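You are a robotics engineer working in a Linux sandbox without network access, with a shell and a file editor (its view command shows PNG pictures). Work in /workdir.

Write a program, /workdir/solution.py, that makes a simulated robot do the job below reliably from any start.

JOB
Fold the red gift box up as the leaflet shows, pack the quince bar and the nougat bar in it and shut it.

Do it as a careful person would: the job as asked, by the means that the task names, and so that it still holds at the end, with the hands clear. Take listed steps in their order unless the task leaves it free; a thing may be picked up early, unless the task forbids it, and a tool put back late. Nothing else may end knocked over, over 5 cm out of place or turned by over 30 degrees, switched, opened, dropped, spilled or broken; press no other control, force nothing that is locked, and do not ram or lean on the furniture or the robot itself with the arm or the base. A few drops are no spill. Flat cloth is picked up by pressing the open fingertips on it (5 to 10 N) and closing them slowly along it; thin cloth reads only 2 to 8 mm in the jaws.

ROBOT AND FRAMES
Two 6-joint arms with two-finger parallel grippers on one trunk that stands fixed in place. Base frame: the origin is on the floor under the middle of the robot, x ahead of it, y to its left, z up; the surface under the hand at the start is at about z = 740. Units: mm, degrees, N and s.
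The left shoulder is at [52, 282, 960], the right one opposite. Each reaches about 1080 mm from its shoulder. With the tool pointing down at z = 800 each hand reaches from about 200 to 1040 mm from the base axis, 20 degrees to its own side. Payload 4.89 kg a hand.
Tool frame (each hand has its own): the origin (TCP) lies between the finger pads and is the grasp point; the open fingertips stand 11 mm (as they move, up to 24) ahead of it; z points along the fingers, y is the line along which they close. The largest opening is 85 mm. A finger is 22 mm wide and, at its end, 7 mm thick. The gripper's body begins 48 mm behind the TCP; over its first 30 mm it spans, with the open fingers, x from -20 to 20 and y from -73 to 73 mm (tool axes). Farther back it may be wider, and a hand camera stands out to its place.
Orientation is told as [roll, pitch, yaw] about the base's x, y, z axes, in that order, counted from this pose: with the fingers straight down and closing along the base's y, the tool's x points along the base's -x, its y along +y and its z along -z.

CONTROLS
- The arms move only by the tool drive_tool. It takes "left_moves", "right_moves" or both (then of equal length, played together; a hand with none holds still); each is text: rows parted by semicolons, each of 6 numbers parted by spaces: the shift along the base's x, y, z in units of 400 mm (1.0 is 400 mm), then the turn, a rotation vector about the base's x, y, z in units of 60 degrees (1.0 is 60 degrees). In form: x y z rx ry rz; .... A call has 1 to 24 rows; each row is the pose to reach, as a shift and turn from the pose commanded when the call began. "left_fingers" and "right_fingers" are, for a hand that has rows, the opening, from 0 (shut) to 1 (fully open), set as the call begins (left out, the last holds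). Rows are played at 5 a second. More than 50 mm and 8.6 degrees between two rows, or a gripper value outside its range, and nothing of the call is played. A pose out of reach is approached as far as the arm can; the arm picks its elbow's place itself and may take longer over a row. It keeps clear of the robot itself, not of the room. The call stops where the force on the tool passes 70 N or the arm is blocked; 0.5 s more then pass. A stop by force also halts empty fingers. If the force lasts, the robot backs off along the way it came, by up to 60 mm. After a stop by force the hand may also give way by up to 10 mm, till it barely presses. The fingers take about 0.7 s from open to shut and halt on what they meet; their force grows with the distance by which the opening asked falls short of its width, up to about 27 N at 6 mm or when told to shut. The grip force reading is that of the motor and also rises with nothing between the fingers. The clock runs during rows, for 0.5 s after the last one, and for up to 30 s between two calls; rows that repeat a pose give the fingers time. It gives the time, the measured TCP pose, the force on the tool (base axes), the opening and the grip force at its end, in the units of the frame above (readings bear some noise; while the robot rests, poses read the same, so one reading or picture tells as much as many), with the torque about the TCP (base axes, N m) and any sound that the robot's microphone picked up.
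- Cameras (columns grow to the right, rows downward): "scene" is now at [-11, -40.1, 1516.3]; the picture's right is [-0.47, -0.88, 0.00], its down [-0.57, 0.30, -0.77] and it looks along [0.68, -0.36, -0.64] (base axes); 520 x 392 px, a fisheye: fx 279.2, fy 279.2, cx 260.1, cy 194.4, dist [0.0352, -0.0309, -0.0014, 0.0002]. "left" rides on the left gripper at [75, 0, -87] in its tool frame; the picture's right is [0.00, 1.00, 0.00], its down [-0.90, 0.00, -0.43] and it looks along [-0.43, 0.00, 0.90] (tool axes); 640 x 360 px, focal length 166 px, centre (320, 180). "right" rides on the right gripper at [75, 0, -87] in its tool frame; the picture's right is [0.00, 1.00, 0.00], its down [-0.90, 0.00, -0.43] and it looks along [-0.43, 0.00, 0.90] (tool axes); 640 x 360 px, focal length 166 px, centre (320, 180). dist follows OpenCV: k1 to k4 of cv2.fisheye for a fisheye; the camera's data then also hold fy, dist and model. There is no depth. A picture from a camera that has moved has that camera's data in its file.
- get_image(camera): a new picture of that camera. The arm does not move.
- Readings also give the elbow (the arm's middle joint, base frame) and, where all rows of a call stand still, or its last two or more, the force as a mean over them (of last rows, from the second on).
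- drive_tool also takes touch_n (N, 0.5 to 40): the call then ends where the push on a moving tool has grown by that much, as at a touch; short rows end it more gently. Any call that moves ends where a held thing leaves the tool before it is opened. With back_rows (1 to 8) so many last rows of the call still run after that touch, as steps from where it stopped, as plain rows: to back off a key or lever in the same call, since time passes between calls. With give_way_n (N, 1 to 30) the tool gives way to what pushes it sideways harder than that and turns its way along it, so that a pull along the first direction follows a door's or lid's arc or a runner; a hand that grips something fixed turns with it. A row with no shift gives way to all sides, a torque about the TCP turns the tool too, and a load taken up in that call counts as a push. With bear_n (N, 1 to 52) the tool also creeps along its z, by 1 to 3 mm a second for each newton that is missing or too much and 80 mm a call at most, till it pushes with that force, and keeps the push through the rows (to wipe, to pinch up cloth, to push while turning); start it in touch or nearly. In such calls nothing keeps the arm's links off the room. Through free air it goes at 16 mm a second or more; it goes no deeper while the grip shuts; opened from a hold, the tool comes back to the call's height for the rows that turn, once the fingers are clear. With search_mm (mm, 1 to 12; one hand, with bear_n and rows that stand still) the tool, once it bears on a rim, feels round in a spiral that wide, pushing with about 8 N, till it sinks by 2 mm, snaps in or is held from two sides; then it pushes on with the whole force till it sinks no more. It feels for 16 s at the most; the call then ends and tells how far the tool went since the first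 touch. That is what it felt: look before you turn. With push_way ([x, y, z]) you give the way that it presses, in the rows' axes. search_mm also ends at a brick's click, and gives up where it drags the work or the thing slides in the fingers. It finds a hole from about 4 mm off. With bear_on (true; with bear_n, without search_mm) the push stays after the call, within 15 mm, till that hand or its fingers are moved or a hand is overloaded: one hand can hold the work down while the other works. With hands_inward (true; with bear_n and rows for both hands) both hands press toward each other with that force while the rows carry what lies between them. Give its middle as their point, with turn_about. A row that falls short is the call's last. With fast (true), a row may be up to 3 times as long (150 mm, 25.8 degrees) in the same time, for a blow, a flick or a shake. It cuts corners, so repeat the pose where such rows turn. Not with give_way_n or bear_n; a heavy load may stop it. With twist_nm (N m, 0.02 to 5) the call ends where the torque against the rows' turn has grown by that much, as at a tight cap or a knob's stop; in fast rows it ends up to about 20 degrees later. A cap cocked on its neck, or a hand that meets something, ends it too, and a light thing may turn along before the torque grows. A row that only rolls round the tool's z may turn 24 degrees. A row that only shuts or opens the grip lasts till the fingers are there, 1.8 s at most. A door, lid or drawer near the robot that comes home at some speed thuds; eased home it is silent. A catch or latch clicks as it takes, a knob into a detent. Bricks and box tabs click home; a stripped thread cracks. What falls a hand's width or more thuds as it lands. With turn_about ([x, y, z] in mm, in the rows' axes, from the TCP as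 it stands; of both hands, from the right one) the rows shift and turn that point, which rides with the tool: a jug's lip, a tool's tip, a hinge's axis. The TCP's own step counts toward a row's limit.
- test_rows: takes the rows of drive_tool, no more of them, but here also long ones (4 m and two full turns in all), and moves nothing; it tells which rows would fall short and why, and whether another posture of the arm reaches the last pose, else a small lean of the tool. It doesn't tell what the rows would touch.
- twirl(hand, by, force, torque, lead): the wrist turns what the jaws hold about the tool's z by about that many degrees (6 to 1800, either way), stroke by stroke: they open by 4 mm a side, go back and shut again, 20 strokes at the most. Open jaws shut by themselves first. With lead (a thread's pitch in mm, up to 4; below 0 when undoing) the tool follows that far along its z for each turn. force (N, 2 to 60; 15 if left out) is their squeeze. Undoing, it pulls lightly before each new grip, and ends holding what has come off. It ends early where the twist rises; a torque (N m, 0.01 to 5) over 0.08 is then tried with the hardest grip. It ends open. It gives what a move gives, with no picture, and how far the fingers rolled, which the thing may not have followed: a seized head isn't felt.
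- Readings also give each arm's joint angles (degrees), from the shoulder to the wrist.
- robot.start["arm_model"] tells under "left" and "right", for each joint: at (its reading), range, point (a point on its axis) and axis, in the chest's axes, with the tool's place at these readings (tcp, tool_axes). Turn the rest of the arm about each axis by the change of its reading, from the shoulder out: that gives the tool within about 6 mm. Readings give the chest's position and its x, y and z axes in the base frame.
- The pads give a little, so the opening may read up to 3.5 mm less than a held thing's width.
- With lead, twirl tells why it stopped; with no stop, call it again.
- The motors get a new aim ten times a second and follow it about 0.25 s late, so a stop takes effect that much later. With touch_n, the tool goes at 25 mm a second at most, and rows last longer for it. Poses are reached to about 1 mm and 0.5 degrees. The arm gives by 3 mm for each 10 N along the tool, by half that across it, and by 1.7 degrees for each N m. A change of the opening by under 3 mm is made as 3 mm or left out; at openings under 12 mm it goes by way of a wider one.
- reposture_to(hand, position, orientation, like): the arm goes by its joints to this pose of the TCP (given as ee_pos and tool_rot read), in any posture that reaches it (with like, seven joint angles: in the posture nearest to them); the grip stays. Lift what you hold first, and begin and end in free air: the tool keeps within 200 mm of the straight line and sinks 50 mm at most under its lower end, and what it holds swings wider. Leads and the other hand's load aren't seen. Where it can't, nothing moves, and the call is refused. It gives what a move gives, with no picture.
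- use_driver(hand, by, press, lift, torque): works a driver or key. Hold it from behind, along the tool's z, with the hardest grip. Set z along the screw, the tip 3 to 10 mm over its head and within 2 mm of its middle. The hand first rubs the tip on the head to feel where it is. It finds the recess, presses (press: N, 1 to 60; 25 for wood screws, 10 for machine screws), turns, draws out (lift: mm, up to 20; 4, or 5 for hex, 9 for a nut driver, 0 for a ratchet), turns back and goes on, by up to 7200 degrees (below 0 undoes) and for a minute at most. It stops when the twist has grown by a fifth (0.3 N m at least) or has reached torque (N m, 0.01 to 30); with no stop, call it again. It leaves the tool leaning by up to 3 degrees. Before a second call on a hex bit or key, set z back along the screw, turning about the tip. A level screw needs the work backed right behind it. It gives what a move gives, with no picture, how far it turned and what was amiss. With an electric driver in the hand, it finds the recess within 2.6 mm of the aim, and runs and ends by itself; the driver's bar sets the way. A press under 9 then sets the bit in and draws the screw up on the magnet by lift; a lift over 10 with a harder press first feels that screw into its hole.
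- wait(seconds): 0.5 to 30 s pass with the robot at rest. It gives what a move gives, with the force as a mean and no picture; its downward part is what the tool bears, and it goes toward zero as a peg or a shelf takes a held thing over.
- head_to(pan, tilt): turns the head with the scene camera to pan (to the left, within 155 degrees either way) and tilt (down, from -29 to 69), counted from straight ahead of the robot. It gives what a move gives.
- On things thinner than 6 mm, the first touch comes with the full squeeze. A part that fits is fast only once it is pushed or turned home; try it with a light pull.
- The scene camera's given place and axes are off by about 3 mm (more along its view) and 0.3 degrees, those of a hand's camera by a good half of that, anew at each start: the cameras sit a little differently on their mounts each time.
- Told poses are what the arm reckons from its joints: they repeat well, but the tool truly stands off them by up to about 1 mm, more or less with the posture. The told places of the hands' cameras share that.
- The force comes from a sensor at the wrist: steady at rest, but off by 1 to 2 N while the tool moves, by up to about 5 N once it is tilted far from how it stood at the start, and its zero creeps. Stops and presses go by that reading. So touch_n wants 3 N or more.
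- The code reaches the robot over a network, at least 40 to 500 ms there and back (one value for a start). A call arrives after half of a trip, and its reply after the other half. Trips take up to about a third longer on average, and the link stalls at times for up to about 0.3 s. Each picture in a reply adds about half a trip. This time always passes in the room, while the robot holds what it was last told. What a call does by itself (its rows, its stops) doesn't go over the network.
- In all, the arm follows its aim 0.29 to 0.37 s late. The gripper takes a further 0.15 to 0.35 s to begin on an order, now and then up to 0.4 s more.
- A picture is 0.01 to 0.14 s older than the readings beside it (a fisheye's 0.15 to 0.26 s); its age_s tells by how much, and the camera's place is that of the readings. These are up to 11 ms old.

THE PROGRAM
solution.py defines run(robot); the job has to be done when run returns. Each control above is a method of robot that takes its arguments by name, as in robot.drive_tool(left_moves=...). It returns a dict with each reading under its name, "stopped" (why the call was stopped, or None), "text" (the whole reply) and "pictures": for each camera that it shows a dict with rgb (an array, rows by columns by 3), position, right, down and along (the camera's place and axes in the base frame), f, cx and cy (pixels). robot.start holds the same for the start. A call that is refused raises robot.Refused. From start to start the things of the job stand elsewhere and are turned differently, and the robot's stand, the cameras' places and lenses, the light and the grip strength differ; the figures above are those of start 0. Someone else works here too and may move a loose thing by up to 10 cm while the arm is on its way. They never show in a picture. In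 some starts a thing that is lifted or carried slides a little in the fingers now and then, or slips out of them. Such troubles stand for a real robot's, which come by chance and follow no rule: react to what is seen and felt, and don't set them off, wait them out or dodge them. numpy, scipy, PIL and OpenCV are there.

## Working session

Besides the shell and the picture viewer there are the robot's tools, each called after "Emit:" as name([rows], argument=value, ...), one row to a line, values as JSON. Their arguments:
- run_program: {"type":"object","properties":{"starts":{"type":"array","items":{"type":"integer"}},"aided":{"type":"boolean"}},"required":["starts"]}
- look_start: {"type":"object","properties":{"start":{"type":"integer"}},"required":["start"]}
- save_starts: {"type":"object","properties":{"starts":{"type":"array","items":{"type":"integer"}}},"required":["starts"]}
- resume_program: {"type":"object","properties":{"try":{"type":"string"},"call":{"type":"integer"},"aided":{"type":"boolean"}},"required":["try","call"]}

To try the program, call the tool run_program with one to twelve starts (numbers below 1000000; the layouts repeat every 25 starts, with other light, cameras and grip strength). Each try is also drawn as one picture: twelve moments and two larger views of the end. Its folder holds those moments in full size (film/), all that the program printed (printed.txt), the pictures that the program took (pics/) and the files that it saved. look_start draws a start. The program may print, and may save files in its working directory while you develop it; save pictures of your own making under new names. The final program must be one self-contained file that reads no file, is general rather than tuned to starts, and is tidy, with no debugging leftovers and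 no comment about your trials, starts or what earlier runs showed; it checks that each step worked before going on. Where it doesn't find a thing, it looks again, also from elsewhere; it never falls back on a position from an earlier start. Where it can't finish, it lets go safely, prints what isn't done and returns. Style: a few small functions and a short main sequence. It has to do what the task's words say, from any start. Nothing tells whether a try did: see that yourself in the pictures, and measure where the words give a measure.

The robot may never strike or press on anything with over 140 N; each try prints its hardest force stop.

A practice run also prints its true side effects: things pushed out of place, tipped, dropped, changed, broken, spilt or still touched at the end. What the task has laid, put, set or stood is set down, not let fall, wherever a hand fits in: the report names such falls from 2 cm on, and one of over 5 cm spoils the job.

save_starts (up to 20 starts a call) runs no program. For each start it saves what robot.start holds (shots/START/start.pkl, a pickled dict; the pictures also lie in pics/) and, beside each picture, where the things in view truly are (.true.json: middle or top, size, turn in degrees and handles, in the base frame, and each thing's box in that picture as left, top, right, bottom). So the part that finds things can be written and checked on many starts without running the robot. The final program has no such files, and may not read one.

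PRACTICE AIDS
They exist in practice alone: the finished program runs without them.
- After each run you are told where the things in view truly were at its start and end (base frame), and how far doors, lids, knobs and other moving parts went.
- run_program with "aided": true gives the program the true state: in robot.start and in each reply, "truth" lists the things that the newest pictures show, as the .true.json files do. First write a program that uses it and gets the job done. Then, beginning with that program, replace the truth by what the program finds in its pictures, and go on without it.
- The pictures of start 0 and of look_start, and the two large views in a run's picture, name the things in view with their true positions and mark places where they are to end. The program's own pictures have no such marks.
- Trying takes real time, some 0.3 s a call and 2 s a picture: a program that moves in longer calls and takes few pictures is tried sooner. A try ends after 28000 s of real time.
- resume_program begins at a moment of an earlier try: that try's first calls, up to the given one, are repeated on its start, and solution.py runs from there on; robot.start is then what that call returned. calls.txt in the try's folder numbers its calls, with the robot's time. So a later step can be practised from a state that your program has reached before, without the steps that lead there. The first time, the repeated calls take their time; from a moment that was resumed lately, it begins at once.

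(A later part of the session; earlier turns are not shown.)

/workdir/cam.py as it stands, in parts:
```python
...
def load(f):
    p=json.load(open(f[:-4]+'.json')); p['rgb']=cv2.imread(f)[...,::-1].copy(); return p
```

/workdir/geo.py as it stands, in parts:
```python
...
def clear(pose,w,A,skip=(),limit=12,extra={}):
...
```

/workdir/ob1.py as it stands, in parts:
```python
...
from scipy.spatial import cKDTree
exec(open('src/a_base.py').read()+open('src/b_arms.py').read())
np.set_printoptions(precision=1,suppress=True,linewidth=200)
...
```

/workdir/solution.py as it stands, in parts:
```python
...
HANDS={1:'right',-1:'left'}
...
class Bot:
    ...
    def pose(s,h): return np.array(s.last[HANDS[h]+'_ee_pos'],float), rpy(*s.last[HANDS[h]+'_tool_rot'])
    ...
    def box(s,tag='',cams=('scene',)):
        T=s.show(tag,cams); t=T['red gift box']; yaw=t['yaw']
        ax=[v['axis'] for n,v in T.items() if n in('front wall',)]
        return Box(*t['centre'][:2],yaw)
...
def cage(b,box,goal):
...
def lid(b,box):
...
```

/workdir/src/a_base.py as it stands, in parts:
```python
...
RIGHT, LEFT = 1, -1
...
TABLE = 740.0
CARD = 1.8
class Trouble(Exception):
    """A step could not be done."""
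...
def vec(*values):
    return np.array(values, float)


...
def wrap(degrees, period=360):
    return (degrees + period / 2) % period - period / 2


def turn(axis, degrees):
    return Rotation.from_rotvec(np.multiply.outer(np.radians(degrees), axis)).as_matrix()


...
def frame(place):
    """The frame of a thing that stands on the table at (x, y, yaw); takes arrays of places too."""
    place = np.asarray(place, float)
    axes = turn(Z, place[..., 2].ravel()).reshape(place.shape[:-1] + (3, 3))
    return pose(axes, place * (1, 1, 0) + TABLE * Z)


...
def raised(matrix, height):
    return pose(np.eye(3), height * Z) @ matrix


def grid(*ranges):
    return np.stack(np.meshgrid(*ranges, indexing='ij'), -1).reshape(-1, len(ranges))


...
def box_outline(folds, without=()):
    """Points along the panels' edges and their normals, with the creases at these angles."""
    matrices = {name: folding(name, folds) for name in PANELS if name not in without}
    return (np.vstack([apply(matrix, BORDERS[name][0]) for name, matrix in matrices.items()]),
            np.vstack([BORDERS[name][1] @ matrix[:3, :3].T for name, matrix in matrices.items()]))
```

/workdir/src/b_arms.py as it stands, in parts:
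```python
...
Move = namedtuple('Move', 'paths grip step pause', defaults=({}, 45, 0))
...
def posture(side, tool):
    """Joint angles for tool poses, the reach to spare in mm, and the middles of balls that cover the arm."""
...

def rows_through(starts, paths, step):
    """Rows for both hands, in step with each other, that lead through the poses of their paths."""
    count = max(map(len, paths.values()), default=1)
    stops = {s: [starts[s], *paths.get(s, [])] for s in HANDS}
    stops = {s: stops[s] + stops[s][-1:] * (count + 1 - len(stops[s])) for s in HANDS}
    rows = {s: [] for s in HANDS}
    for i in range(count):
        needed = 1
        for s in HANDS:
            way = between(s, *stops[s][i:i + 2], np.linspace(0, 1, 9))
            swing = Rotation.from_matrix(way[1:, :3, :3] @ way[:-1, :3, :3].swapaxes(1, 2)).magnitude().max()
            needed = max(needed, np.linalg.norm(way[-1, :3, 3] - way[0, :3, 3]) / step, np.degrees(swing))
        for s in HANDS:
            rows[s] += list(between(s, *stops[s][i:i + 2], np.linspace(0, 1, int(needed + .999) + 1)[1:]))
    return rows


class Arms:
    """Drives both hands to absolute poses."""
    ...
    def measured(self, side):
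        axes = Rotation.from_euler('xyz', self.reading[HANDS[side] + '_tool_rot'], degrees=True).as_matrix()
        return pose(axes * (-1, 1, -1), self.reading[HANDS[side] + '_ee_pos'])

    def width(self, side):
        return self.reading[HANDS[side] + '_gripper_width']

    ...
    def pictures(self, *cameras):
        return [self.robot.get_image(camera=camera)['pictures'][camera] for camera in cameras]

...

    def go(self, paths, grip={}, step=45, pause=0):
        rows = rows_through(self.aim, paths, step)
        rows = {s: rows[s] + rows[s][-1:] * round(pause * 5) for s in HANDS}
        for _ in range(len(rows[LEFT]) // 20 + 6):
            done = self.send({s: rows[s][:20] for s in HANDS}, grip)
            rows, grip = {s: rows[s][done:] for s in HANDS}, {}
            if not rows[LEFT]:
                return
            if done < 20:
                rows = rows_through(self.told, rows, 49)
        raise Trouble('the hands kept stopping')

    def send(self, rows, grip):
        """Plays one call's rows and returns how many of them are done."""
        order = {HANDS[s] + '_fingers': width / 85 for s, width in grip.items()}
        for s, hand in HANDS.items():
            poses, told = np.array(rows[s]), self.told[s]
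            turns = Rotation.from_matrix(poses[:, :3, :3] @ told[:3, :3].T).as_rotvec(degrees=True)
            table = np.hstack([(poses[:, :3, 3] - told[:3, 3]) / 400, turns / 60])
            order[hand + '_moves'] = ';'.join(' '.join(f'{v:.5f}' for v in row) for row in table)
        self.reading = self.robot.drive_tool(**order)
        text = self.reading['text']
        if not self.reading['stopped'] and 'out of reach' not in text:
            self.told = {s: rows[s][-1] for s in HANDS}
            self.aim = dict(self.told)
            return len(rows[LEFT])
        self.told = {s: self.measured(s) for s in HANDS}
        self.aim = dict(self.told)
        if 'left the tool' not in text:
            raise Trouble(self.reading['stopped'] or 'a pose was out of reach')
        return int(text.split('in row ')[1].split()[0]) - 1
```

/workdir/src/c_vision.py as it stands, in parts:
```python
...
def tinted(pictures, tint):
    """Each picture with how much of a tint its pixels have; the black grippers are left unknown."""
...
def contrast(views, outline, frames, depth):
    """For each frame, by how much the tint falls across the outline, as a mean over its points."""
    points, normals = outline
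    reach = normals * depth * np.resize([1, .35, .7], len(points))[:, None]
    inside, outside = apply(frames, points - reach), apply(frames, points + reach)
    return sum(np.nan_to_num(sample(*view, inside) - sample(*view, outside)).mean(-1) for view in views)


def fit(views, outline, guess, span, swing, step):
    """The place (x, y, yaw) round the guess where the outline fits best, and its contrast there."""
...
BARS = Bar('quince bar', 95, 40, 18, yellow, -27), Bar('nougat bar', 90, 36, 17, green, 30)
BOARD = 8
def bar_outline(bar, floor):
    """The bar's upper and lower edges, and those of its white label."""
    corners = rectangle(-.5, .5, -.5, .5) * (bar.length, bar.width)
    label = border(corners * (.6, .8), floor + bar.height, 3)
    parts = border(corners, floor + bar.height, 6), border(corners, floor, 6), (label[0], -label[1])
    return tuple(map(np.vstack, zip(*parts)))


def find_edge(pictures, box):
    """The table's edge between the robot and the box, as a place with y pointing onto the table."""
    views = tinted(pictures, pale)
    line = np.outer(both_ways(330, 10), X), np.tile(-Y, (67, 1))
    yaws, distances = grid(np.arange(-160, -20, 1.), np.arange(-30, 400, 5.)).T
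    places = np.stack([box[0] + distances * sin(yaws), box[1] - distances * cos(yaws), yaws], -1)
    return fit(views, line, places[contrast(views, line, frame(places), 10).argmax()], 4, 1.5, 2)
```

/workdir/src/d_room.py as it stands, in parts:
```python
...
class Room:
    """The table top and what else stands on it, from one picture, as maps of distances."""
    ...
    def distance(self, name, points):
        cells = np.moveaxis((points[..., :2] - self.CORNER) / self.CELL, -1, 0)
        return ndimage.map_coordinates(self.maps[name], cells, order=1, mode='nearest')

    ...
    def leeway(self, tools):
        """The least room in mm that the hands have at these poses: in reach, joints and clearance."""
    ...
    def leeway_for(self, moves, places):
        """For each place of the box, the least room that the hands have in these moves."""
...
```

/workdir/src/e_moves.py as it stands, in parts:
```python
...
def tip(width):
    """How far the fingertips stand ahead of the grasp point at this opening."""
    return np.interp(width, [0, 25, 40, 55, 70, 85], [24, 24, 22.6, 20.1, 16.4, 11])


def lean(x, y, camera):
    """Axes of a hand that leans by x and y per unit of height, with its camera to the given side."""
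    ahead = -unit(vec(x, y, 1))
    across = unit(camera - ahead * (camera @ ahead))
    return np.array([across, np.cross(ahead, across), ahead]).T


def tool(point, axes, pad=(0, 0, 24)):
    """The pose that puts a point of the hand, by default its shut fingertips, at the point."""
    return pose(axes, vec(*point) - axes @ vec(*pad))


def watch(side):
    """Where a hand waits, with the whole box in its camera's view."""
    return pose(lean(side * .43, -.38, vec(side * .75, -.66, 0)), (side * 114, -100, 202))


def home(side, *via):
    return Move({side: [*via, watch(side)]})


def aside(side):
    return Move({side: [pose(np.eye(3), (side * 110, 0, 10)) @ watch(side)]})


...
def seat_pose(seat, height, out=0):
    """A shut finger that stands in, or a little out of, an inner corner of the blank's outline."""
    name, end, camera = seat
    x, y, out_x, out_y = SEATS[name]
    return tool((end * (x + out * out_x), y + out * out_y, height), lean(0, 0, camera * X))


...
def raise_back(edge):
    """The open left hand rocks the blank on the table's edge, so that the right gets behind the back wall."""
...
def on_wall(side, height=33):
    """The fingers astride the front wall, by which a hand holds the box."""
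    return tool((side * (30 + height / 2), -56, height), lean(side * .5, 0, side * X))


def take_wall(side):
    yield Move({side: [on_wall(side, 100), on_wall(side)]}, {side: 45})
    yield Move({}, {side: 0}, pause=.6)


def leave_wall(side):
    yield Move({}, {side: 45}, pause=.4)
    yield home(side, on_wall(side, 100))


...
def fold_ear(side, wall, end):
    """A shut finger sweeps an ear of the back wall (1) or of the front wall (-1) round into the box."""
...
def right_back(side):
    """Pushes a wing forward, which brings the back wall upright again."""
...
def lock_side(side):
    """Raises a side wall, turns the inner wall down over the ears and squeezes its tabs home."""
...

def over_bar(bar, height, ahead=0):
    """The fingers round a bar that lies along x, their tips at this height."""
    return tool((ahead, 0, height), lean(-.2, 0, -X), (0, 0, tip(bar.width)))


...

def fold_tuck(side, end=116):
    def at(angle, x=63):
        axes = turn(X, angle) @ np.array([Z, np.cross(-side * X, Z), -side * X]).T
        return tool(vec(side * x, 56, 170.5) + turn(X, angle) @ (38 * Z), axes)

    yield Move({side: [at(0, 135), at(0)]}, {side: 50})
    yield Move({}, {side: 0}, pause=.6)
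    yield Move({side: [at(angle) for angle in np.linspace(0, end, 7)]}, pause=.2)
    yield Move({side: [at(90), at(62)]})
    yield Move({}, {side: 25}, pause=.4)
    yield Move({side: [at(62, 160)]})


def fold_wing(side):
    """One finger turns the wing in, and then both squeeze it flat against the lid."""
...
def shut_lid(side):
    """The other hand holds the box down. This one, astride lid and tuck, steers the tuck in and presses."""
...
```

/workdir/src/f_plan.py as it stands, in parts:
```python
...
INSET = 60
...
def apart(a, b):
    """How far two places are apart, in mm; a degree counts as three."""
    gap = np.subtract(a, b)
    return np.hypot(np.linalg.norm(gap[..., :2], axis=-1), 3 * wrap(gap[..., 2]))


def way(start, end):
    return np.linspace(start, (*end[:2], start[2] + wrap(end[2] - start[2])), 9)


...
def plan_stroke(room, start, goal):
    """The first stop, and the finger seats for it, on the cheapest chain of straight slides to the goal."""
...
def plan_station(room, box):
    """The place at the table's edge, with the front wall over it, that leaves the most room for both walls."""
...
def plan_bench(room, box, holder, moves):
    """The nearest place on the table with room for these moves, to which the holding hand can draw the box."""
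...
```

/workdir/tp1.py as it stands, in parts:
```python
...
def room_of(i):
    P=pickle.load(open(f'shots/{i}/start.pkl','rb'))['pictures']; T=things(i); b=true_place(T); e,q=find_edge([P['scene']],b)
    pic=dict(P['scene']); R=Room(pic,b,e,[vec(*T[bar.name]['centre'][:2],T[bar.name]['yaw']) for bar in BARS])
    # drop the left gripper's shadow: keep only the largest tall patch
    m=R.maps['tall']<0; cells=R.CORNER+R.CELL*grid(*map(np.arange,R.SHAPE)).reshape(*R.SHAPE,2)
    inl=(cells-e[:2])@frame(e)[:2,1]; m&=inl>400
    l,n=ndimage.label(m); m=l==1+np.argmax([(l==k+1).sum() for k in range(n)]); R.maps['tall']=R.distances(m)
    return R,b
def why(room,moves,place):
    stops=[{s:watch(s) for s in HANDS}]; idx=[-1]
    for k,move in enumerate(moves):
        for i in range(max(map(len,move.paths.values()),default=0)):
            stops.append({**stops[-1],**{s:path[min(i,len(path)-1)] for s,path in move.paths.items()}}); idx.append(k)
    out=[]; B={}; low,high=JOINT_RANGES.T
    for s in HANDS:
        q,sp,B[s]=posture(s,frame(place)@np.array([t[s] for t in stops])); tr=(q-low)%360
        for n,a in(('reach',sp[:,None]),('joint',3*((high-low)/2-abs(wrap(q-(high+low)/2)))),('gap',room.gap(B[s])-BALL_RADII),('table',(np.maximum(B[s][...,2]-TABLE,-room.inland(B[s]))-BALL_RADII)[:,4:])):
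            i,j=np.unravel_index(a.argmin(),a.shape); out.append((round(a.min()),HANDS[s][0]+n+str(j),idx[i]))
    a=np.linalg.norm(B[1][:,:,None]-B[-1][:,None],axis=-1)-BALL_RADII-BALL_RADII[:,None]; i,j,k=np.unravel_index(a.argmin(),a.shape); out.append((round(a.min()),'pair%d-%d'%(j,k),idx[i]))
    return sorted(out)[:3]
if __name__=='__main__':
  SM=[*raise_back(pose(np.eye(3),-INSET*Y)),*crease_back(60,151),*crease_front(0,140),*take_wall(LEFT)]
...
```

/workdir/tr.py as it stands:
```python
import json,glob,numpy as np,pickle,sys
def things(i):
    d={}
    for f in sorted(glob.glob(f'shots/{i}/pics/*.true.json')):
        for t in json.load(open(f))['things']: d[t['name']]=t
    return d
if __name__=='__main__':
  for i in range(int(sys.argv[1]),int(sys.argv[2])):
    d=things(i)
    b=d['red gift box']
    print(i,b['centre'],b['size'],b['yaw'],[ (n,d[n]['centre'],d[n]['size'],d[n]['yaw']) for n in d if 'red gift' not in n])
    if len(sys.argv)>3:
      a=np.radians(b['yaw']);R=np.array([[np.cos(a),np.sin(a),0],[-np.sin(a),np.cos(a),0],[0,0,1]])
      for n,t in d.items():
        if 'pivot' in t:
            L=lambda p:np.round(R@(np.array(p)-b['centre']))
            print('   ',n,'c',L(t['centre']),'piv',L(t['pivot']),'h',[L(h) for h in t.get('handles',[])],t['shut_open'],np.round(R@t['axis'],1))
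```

```bash
cd /workdir && python3 - <<'E'
s=open('src/b_arms.py').read()
a=s.index("        text = self.reading['text']")
s=s[:a]+'''        text, stopped = self.reading['text'], self.reading['stopped']
        self.aim = {s: rows[s][-1] for s in HANDS}
        self.told = {s: self.measured(s) if stopped or f'{hand} hand out of reach' in text else self.aim[s]
                     for s, hand in HANDS.items()}
        if stopped and 'left the tool' in text:
            return int(text.split('in row ')[1].split()[0]) - 1
        if stopped or any(np.linalg.norm((self.told[s] - self.aim[s])[:3, 3]) > 20 for s in HANDS):
            self.aim = dict(self.told)
            raise Trouble(stopped or 'a pose was out of reach')
        return len(rows[LEFT])

'''
a=s.index("    def go(self"); b=s.index("    def send(")
s=s[:a]+'''    def go(self, paths, grip={}, step=45, pause=0):
        rows = rows_through(self.aim, paths, step)
        rows = {s: rows[s] + rows[s][-1:] * round(pause * 5) for s in HANDS}
        for _ in range(len(rows[LEFT]) // 20 + 6):
            rows = rows_through(self.told, rows, 49)
            done = self.send({s: rows[s][:20] for s in HANDS}, grip)
            rows, grip = {s: rows[s][done:] for s in HANDS}, {}
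            if not rows[LEFT]:
                return
        raise Trouble('the hands kept stopping')

'''+s[b:]
s=s.replace("np.linalg.norm(way[-1, :3, 3] - way[0, :3, 3]) / step, np.degrees(swing))","np.linalg.norm(way[-1, :3, 3] - way[0, :3, 3]) / step, 8 * np.degrees(swing) / twist)")
s=s.replace("def rows_through(starts, paths, step):","def rows_through(starts, paths, step, twist=8):").replace("rows_through(self.told, rows, 49)","rows_through(self.told, rows, 49, 8.5)")
open('src/b_arms.py','w').write(s)
s=open('src/e_moves.py').read()
a=s.index("def over_bar"); b=s.index("def fold_tuck")
s=s[:a]+'''GRIP_HEIGHT, CARRY_HEIGHT = 6, 82


def over_bar(bar, height, ahead=0):
    """The fingers round a bar that lies along x, their tips at this height."""
    return tool((ahead, 0, height), lean(-.2, 0, -X), (0, 0, tip(bar.width)))


def over_slot(bar, height, ahead=0):
    """The same where the bar is to lie, across the box."""
    return pose(turn(Z, 90), (bar.slot, 1, 0)) @ over_bar(bar, height, ahead)


def gate(side, height):
    """A pose beside the box, by which the hand gets round the open lid."""
    return tool((side * 220, -60, height), lean(0, -.2, -Y))


def put_bar(side, bar, slid=0):
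    yield Move({side: [over_slot(bar, CARRY_HEIGHT, -slid), over_slot(bar, 24, -slid)]}, step=20)
    yield Move({side: [over_slot(bar, CARD + GRIP_HEIGHT, -slid)]}, step=6, pause=.2)
    yield Move({}, {side: bar.width + 6}, pause=.4)
    yield Move({side: [over_slot(bar, 60, -slid), over_slot(bar, 110, -20)]}, step=30)


'''+s[b:]
open('src/e_moves.py','w').write(s)
E
cat > src/g_steps.py <<'E'

# ---------------------------------------------------------------- the job

LID_PARTS = ['lid', 'tuck', *product(['wing'], HANDS)]
SEEN_BOX, SEEN_BAR, SEEN_EDGE = .06, .06, .2


class Job:
    """The hands, and what is known of the work: where the box is and how its creases stand."""

    def __init__(self, robot):
        self.arms = Arms(robot)
        self.folds, self.bars = {}, {}
        self.place = self.room = self.holder = self.pictures = self.views = None

    def play(self, moves):
        self.arms.play(moves, frame(self.place))

    def overview(self):
        """Pictures of the table with the hands out of the way, the head turned further each time."""
        self.arms.go({s: [pose(lean(0, 0, -X), (400, -s * 520, TABLE + 290))] for s in HANDS})
        for pan in 0, -30, 30:
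            self.arms.robot.head_to(pan=pan, tilt=48)
            yield from self.arms.pictures('scene')

    def look(self):
        """Finds the box anew, and tells by how much it stood off its known place."""
        self.pictures = self.arms.pictures('left', 'right')
        self.views, before = tinted(self.pictures, red), self.place
        rough, score = fit(self.views, box_outline(self.folds), before, 120, 30, 10)
        if score < SEEN_BOX:
            rough, score = fit(tinted(self.arms.pictures('scene'), red), box_outline(self.folds), before, 250, 60, 14)
            if score < SEEN_BOX / 2:
                raise Trouble('the box is not to be seen')
            self.place = rough
        else:
            self.place = fit(self.views, box_outline(self.folds, LID_PARTS if self.folds else ()), rough, 5, 2, 2)[0]
        return apart(self.place, before)

    def find(self):
        """Looks from the waiting places until the box stays where it is known to be."""
        for _ in range(4):
            self.play([Move({s: [watch(s)] for s in HANDS if s != self.holder},
                            {s: 85 for s in HANDS if s != self.holder}, pause=.2)])
            if self.look() < 25:
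                return
        raise Trouble('the box keeps moving')

    def measure(self, name, low=-10, high=130):
        """The angle at which a crease stood in the last look."""
        angles = np.arange(low, high + 1, 2.)
        scores = [contrast(self.views, box_outline({**self.folds, name: angle}), frame(self.place), 4) for angle in angles]
        return angles[np.argmax(scores)]

    def hold(self, side, moves):
        """Takes the box by its front wall and draws it to where there is room for the moves."""
        if self.holder != side:
            self.release()
            self.find()
            self.holder = side
            self.play(take_wall(side))
        moves = [*take_wall(side), *moves, *leave_wall(side), *take_wall(-side)]
        bench = plan_bench(self.room, self.place, side, moves)
        if apart(bench, self.place) > 0:
            frames = frame(way(self.place, bench)[1:])
            self.arms.go({side: list(frames @ on_wall(side)), -side: list(frames @ watch(-side))}, step=20)
            self.place = bench
            self.find()

    def release(self):
        if self.holder:
            holder, self.holder = self.holder, None
            self.play(leave_wall(holder))

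    def back_off(self):
        """Opens the hands and draws them out of whatever they are in."""
        self.holder = None
        out = {s: self.arms.aim[s] @ pose(np.eye(3), -70 * Z) for s in HANDS}
        up = {s: raised(out[s], max(0, TABLE + 200 - out[s][2, 3])) for s in HANDS}
        for move in Move({}, {s: max(45, self.arms.width(s)) for s in HANDS}, pause=.6), \
                Move({s: [out[s], up[s]] for s in HANDS}, step=20):
            try:
                self.arms.play([move])
            except Trouble:
                pass


def survey(job):
    """Finds the blank, the bars, the table's edge and everything that is in the way."""
    anywhere = vec(680, 0, 0)
    for picture in job.overview():
        job.place, score = fit(tinted([picture], red), box_outline({}), anywhere, 350, 180, 18)
        edge, edge_score = find_edge([picture], job.place)
        found = {bar: fit(tinted([picture], bar.tint), bar_outline(bar, BOARD), anywhere, 420, 90, 8) for bar in BARS}
        if score > SEEN_BOX and edge_score > SEEN_EDGE and all(score > SEEN_BAR for _, score in found.values()):
            job.bars = {bar: found[bar][0] for bar in BARS}
            job.room = Room(picture, job.place, edge, list(job.bars.values()))
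            return
    raise Trouble('the blank, the bars or the edge of the table are not to be seen')


def watch_blank(job):
    """Looks at the blank, however it is turned, from the robot's side, and at the table's edge with it."""
    for _ in range(4):
        middle = (frame(job.place) @ (0, 40, 0, 1))[:2]
        job.arms.play([Move({s: [watch(s)] for s in HANDS}, {s: 85 for s in HANDS}, pause=.2)], frame((*middle, -100)))
        if job.look() < 40:
            break
    edge, score = find_edge(job.pictures, job.place, job.room.edge[2])
    if score > SEEN_EDGE:
        job.room.edge = edge


def slide(job, stop, cage):
    """Stands a shut finger of each hand in a corner of the blank's outline, and carries the blank along."""
    def seats(place, height, out):
        return {s: [frame(place) @ seat_pose(cage[s], height, out)] for s in HANDS}

    job.arms.go(seats(job.place, 60, 1), {s: 0 for s in HANDS}, pause=.2)
    if job.look() > 15:
        return
    job.arms.go(seats(job.place, 7, 1), step=25)
    job.arms.go(seats(job.place, -3.5, 1), step=4)
    job.arms.go(seats(job.place, -3.5, 0), step=6)
    frames = frame(way(job.place, stop)[1:])
    job.arms.go({s: list(frames @ seat_pose(cage[s], -3.5)) for s in HANDS}, step=14, pause=.2)
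    job.place = stop
    job.arms.go({s: seats(stop, -3.5, .3)[s] + seats(stop, 70, .6)[s] for s in HANDS})


def slide_to_edge(job):
    """Brings the blank to the table's edge; returns that edge in the box frame."""
    watch_blank(job)
    station = plan_station(job.room, job.place)
    for _ in range(9):
        edge = frame(job.room.edge)
        station = station * (1, 1, 0) + job.room.edge[2] * Z + edge[:3, 1] * (INSET - (station - edge[:3, 3]) @ edge[:3, 1])
        along, across, _ = (job.place - station) @ edge[:3, :3]
        if abs(along) < 12 and abs(across) < 4.5 and abs(wrap(job.place[2] - station[2])) < 2.5:
            return np.linalg.inv(frame(job.place)) @ edge
        slide(job, *plan_stroke(job.room, job.place, station))
        watch_blank(job)
    raise Trouble('the blank does not follow the fingers')


def crease(job, name, motion, end, enough):
    """Bends a crease, further each time, till it stays at an angle that is enough."""
    for _ in range(3):
        job.play(motion(job.folds.get(name, 0), end))
        job.folds[name] = 88
        job.find()
        job.folds[name] = job.measure(name)
        if job.folds[name] >= enough:
            return
        end += min(10, 1.5 * (90 - job.folds[name]))
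    raise Trouble(f'the {name} does not stay up')


def fold_walls(job):
    for _ in range(3):
        edge = slide_to_edge(job)
        job.play(raise_back(edge))
        job.folds['back'] = 58
        job.find()
        job.folds['back'] = job.measure('back')
        if job.folds['back'] > 35:
            break
        job.folds.clear()
    else:
        raise Trouble('the back wall does not come up')
    crease(job, 'back', crease_back, 148, 80)
    crease(job, 'front', crease_front, 143, 78)


def fold_ears(job):
    for side in RIGHT, LEFT:
        job.hold(-side, [*fold_ear(side, 1, 152), *fold_ear(side, -1, 145)])
        job.play([*fold_ear(side, 1, 152), *fold_ear(side, -1, 145)])
        job.folds.update({('back ear', side): 88, ('front ear', side): 88, 'front': 90})
        job.find()


def fold_sides(job):
    for side in LEFT, RIGHT:
        job.hold(-side, [*right_back(side), *lock_side(side)])
        if job.measure('back') < 86:
            job.play(right_back(side))
        job.play(lock_side(side))
        job.folds.update({('outer', side): 90, ('inner', side): 180, 'back': 88})
        job.find()
        if job.measure(('outer', side)) < 75:
            raise Trouble('a side wall does not lock')


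def see_bar(job, side, bar, guess, floor, span):
    views = tinted(job.arms.pictures(HANDS[side]), bar.tint)
    place, score = fit(views, bar_outline(bar, floor), guess, span, min(span, 90), 3 if span < 30 else 7)
    return place if score > SEEN_BAR else None


def pick(job, side, bar):
    """Finds the bar from above and grips it; tells whether it did."""
    place = job.bars[bar]
    for _ in range(4):
        floor = BOARD if job.room.distance('low', place[None])[0] < 0 else 0
        options = place + np.outer((0, 180), Z)
        hovers = frame(options) @ over_bar(bar, 100)
        rolls = posture(side, hovers)[0][:, 5] - posture(side, job.arms.aim[side])[0][5]
        place = options[np.argmax(np.minimum(job.room.leeway({side: hovers}), 20) - .05 * np.abs(rolls))]
        job.arms.go({side: [frame(place) @ over_bar(bar, 100)]}, {side: 85}, pause=.2)
        seen = see_bar(job, side, bar, place, floor, 140)
        if seen is None:
            return False
        seen[2] = place[2] + wrap(seen[2] - place[2], 180)
        place, moved = seen, apart(seen, place)
        job.bars[bar] = place
        if moved < 12:
            job.arms.play([Move({side: [over_bar(bar, 40)]}, {side: bar.width + 24}),
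                           Move({side: [over_bar(bar, floor + GRIP_HEIGHT)]}, step=8, pause=.2),
                           Move({}, {side: bar.width - 8}, pause=.6),
                           Move({side: [over_bar(bar, CARRY_HEIGHT)]}, step=15)], frame(place))
            return True
    return False


def pack(job, bar, side=RIGHT):
    def in_hand():
        return job.arms.width(side) > bar.width - 5.5

    def in_slot(floor):
        """How far the bar lies from its place, along and across; None if it is not there."""
        slot = (frame(job.place) @ (bar.slot, 1, 0, 1))[:3] * (1, 1, 0) + (job.place[2] + 90) * Z
        seen = see_bar(job, side, bar, slot, floor, 24)
        return seen if seen is None else (seen - slot) @ frame(slot)[:3, :3]

    for _ in range(4):
        job.play([aside(-side), Move({side: [gate(side, 130)]})])
        if not pick(job, side, bar):
            continue
        if in_hand():
            job.play([Move({side: [gate(side, CARRY_HEIGHT), over_slot(bar, CARRY_HEIGHT, -15), over_slot(bar, CARRY_HEIGHT)]}, step=35)])
        if in_hand():
            off = in_slot(CARRY_HEIGHT - GRIP_HEIGHT)
            job.play(put_bar(side, bar, 0 if off is None else off[0]))
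            if in_slot(CARD) is not None:
                return
    raise Trouble(f'the {bar.name} is not in the box')


def pack_bars(job):
    job.hold(LEFT, [*leave_wall(LEFT), aside(LEFT), *(move for bar in BARS for move in put_bar(RIGHT, bar)), home(RIGHT)])
    job.release()
    for bar in BARS:
        job.find()
        pack(job, bar)


def fold_flaps(job):
    job.hold(RIGHT, [*fold_tuck(LEFT), *fold_wing(LEFT)])
    job.play([*fold_tuck(LEFT), *fold_wing(LEFT)])
    job.folds.update({'tuck': 60, ('wing', LEFT): 92})
    job.hold(LEFT, [*fold_wing(RIGHT), *leave_wall(LEFT), *shut_lid(LEFT)])
    job.play(fold_wing(RIGHT))
    job.folds['wing', RIGHT] = 92


def close_lid(job):
    job.release()
    job.find()
    job.play(shut_lid(LEFT))
    job.folds.update({'lid': 90, 'tuck': 90})
    job.find()
    if job.measure('lid', 0, 94) < 82:
        raise Trouble('the lid does not stay shut')


STEPS = [('find the things', survey), ('fold up the back and front walls', fold_walls), ('fold the ears in', fold_ears),
         ('fold and lock the side walls', fold_sides), ('pack the bars', pack_bars),
         ("fold the lid's wings and tuck flap", fold_flaps), ('shut the lid', close_lid)]


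def run(robot):
    job = Job(robot)
    for index, (_, step) in enumerate(STEPS):
        try:
            step(job)
        except (Trouble, robot.Refused) as trouble:
            job.back_off()
            print(f'Stopped: {trouble}. Not done:', ', '.join(name for name, _ in STEPS[index:]))
            return
    print('The box is folded, packed and shut.')
E
python3 - <<'E'
s=open('/workdir/src/c_vision.py').read()
s=s.replace("def find_edge(pictures, box):","def find_edge(pictures, box, yaw=None):").replace("grid(np.arange(-160, -20, 1.), np.arange(-30, 400, 5.)).T","grid(np.arange(-160, -20, 1.) if yaw is None else [yaw], np.arange(-30, 400, 5.)).T")
open('/workdir/src/c_vision.py','w').write(s)
E
cat > dev.py <<'E'

# ======================= dev hooks =======================
import pickle, time as _time
np.set_printoptions(precision=1,suppress=True,linewidth=250)
TRUTH={}; LOG=open('log.txt','w'); STATE={}
def log(*a): print(*a,file=LOG,flush=True)
def _pictures(self,*cams):
    out=[]
    for c in cams:
        r=self.robot.get_image(camera=c); out.append(r['pictures'][c])
        if c!='right' or len(cams)==1: TRUTH.clear()
        TRUTH.update({t['name'].replace('red gift box ',''):t for t in r.get('truth',[])})
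    return out
Arms.pictures=_pictures
def true_place():
    b=TRUTH.get('red gift box')
    if not b: return None
    yaw=b['yaw']
    for a,c in(('left inner wall','right inner wall'),):
        if a in TRUTH and c in TRUTH and abs(TRUTH.get('left outer wall',{}).get('now',9))<3 and abs(TRUTH.get('right outer wall',{}).get('now',9))<3:
            d=np.subtract(TRUTH[c]['centre'],TRUTH[a]['centre']); yaw=yaw+wrap(np.degrees(np.arctan2(d[1],d[0]))-yaw,180)
    return vec(*b['centre'][:2],yaw)
def angles(): return ' '.join('%s=%.0f'%(''.join(w[0] for w in n.split()),t['now']) for n,t in sorted(TRUTH.items()) if abs(t.get('now',0))>2.5)
_look=Job.look
def look(self):
    before=self.place; m=_look(self); t=true_place()
    sc=contrast(self.views,box_outline(self.folds),frame(self.place),4)
    e=None if t is None else (self.place-t)@frame(t)[:3,:3]
    if e is not None: e[2]=wrap(e[2])
    log('  t%d look'%self.arms.reading['time'],self.place,'moved %.0f'%m,'q%.2f'%sc,'err',e,angles())
    STATE.setdefault('looks',[]).append((self.arms.reading['time'],dict(self.folds),self.place,{k:{a:b for a,b in v.items() if a in('now','centre','yaw')} for k,v in TRUTH.items()},[{k:v for k,v in p.items() if k!='rgb'} for p in self.pictures]))
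    pickle.dump(STATE['looks'],open('looks.pkl','wb'))
    return m
Job.look=look
_measure=Job.measure
def measure(self,name,*a):
    v=_measure(self,name,*a); log('    measure',name,v); return v
Job.measure=measure
_send=Arms.send
def send(self,rows,grip):
    try: return _send(self,rows,grip)
    finally:
        extra=[l for l in self.reading['text'].split('\n') if l and 'as much as was asked' not in l and 'so far' not in l and not l.startswith(('left_','right_','time','chest','head','left joints','right joints'))]
        if extra: log('   >>',self.reading['time'],' | '.join(extra)[:230])
Arms.send=send
def traced(name,after=None):
    f=globals()[name]
    def g(*a,**k):
        r=f(*a,**k); log('  ',name,*(after(a,r) if after else [r])); return r
    globals()[name]=g
traced('plan_station'); traced('plan_bench',lambda a,r:[r,'%.0f'%a[0].leeway_for(a[3],r[None])[0]])
traced('plan_stroke',lambda a,r:[r[0],list(r[1].values())]); traced('find_edge',lambda a,r:['%.1f d%.1f q%.2f'%(r[0][2],r[0][:2]@frame(r[0])[:2,1],r[1])])
traced('see_bar',lambda a,r:[a[2].name,r,[(t['centre'],t['yaw'],t.get('tilt')) for n,t in TRUTH.items() if n==a[2].name],'w',a[0].arms.width(1)])
def staged(name,f):
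    def g(job):
        log(name); f(job)
        pickle.dump({k:v for k,v in job.__dict__.items() if k in('folds','place','holder')}|{'room':job.room.__dict__,'bars':[job.bars[b] for b in BARS],'t':job.arms.reading['time']},open('state_%s.pkl'%f.__name__,'wb'))
        if f.__name__==LAST: raise Trouble('dev stop')
    return name,g
LAST=None
STEPS=[staged(*s) for s in STEPS]
E
cat > build.sh <<'E'
#!/bin/bash
# build.sh [extra dev code]; "final" gives the clean program
cd /workdir; cat src/[a-g]_*.py > prog.py
if [ "$1" = final ]; then cp prog.py solution.py; else cat prog.py dev.py > solution.py; echo "$1" >> solution.py; fi
python3 -m pyflakes prog.py 2>/dev/null; python3 -c "import ast;ast.parse(open('/workdir/solution.py').read())"; wc -l prog.py
E
chmod +x build.sh; ./build.sh
cat > mock2.py <<'E'
# kinematic dry run with perfect fake perception: python3 mock2.py 2 4 ...
import sys,pickle,numpy as np
import prog as S
from prog import *
import tp1
from tr import things
np.set_printoptions(precision=0,suppress=True)
class Fake:
    class Refused(Exception): pass
    def __init__(s,start):
        s.start=dict(start); s.st=dict(start); s.t=0; s.n=0; s.job=None
        s.p={h:pose(Rotation.from_euler('xyz',start[n+'_tool_rot'],degrees=True).as_matrix()*(-1,1,-1),start[n+'_ee_pos']) for h,n in HANDS.items()}
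    def head_to(s,**k): pass
    def get_image(s,camera): return {'pictures':{camera:s.start['pictures'][camera]}}
    def drive_tool(s,**a):
        seq={}
        for h,n in HANDS.items():
            rows=np.array([[float(v) for v in r.split()] for r in a[n+'_moves'].split(';')]); T=s.p[h]; assert len(rows)<=24
            seq[h]=pose(Rotation.from_rotvec(rows[:,3:]*60,degrees=True).as_matrix()@T[:3,:3],T[:3,3]+rows[:,:3]*400); A=np.concatenate([T[None],seq[h]])
            assert np.linalg.norm(np.diff(A[:,:3,3],axis=0),axis=1).max()<=50
            assert np.degrees(Rotation.from_matrix(A[1:,:3,:3]@A[:-1,:3,:3].swapaxes(1,2)).magnitude()).max()<=8.6
            s.p[h]=A[-1]; s.st[n+'_ee_pos']=A[-1,:3,3]
            if n+'_fingers' in a: assert 0<=a[n+'_fingers']<=1; s.st[n+'_gripper_width']=a[n+'_fingers']*85+8*(25<a[n+'_fingers']*85<33)
            q=posture(h,A)[0]; dq=np.abs(np.diff(q,axis=0)).max(0)
            if wrap(dq).max()>35 or dq[5]>180: print('   jump',s.where(),n,dq)
        if s.job.room:
            L=s.job.room.leeway(seq)
            if L.min()<LIMIT:
                k=L.argmin(); print('   call',s.n,s.where(),k+1,'/',len(L),tp1.why(s.job.room,[Move({h:[raised(seq[h][k],-TABLE)] for h in HANDS})],vec(0,0,0),1)[0][:2])
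        s.t+=len(rows)*.2+.8; s.n+=1; s.st.update(time=s.t,text='',stopped=None); return dict(s.st)
    def where(s):
        import traceback; return '>'.join(f.name for f in traceback.extract_stack() if f.filename.endswith('prog.py') and f.name not in('run','play','go','send'))
LIMIT=3
def dry(i,shift=(0,0,0)):
    start=pickle.load(open(f'shots/{i}/start.pkl','rb')); f=Fake(start); room,b=tp1.room_of(i); T=things(i)
    def survey(job):
        f.job=job; next(job.overview()); job.room=room; job.place=b+shift; job.bars={bar:vec(*T[bar.name]['centre'][:2],T[bar.name]['yaw']) for bar in BARS}
    S.STEPS[0]=('s',survey); S.Job.look=lambda s:0; S.find_edge=lambda *a:(None,0); S.see_bar=lambda job,side,bar,guess,*a:guess.copy()
    S.Job.measure=lambda s,n,*a:{'back':60 if s.folds.get('back')==58 else 84}.get(n,s.folds.get(n))
    print(i); S.run(f); print('  calls',f.n,'time',round(f.t))
if __name__=='__main__':
    for i in sys.argv[1:]: dry(int(i))
E
python3 - <<'E'
s=open('/workdir/tp1.py').read()
s=s.replace("def why(room,moves,place):","def why(room,moves,place,first=0):").replace("    out=[]; B={}","    stops,idx=stops[first:],idx[first:]; out=[]; B={}")
open('/workdir/tp1.py','w').write(s)
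E
time python3 mock2.py 2 5 9 14
```

```text
1072 prog.py
2
   call 115 pack_bars>pack>pick 4 / 5 (-16, 'rgap0')
   call 116 pack_bars>pack>pick 1 / 4 (-16, 'rgap0')
   call 117 pack_bars>pack>pick 1 / 5 (-2, 'rgap0')
   call 128 pack_bars>pack>pick 2 / 6 (0, 'rgap0')
   call 129 pack_bars>pack>pick 1 / 4 (0, 'rgap0')
   call 130 pack_bars>pack>pick 1 / 6 (0, 'rgap0')
The box is folded, packed and shut.
  calls 180 time 413
5
   call 20 fold_walls 10 / 10 (0, 'rreach0')
   call 25 fold_walls 6 / 13 (2, 'rgap0')
   call 32 fold_walls>crease 20 / 20 (-2, 'rreach0')
   call 120 pack_bars>pack>pick 4 / 5 (-16, 'rgap0')
   call 121 pack_bars>pack>pick 1 / 4 (-16, 'rgap0')
   call 122 pack_bars>pack>pick 1 / 5 (-2, 'rgap0')
   call 133 pack_bars>pack>pick 4 / 6 (-10, 'rgap0')
   call 134 pack_bars>pack>pick 1 / 4 (-10, 'rgap0')
   call 135 pack_bars>pack>pick 1 / 6 (-10, 'rgap0')
The box is folded, packed and shut.
  calls 187 time 428
9
   call 3 fold_walls>slide_to_edge>slide 10 / 11 (0, 'lreach0')
   call 4 fold_walls>slide_to_edge>slide 1 / 3 (2, 'lreach0')
   call 143 pack_bars>pack>pick 4 / 5 (-16, 'rgap0')
   call 144 pack_bars>pack>pick 1 / 4 (-16, 'rgap0')
   call 145 pack_bars>pack>pick 1 / 5 (-2, 'rgap0')
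   call 156 pack_bars>pack>pick 3 / 6 (-9, 'rgap0')
   call 157 pack_bars>pack>pick 1 / 4 (-9, 'rgap0')
   call 158 pack_bars>pack>pick 1 / 6 (-9, 'rgap0')
The box is folded, packed and shut.
  calls 210 time 486
14
   call 126 pack_bars>pack>pick 4 / 5 (-16, 'rgap0')
   call 127 pack_bars>pack>pick 1 / 4 (-16, 'rgap0')
   call 128 pack_bars>pack>pick 1 / 5 (-2, 'rgap0')
   call 139 pack_bars>pack>pick 2 / 6 (0, 'rgap0')
   call 140 pack_bars>pack>pick 1 / 4 (0, 'rgap0')
   call 141 pack_bars>pack>pick 1 / 6 (0, 'rgap0')
The box is folded, packed and shut.
  calls 193 time 444
real	0m46.419s
user	0m45.271s
sys	0m1.259s
```

```bash
cd /workdir && ls && wc -l src/*.py dev.py && cat build.sh
```

```text
arms.py
build.sh
cam.py
chk.py
dev.py
e1.py
e2.py
e3.py
e4.py
e5.py
e6.py
e7.py
g1.py
geo.py
kin.py
lib0.py
lib1.py
lib1_027.py
m1.py
m2.py
mock.py
mock2.py
mont.py
o1.py
o2.py
o3.py
o4.py
o5.py
ob1.py
ob2.py
pics
prog.py
runs
shots
solution.py
src
start0
steps.py
steps_027.py
tp1.py
tp2.py
tr.py
tv1.py
tv2.py
tv3.py
tv4.py
tv5.py
tv6.py
v
  149 src/a_base.py
  124 src/b_arms.py
   93 src/c_vision.py
   74 src/d_room.py
  259 src/e_moves.py
   82 src/f_plan.py
  291 src/g_steps.py
   61 dev.py
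 1133 total
#!/bin/bash
# build.sh [extra dev code]; "final" gives the clean program
cd /workdir; cat src/[a-g]_*.py > prog.py
if [ "$1" = final ]; then cp prog.py solution.py; else cat prog.py dev.py > solution.py; echo "$1" >> solution.py; fi
python3 -m pyflakes prog.py 2>/dev/null; python3 -c "import ast;ast.parse(open('/workdir/solution.py').read())"; wc -l prog.py
```

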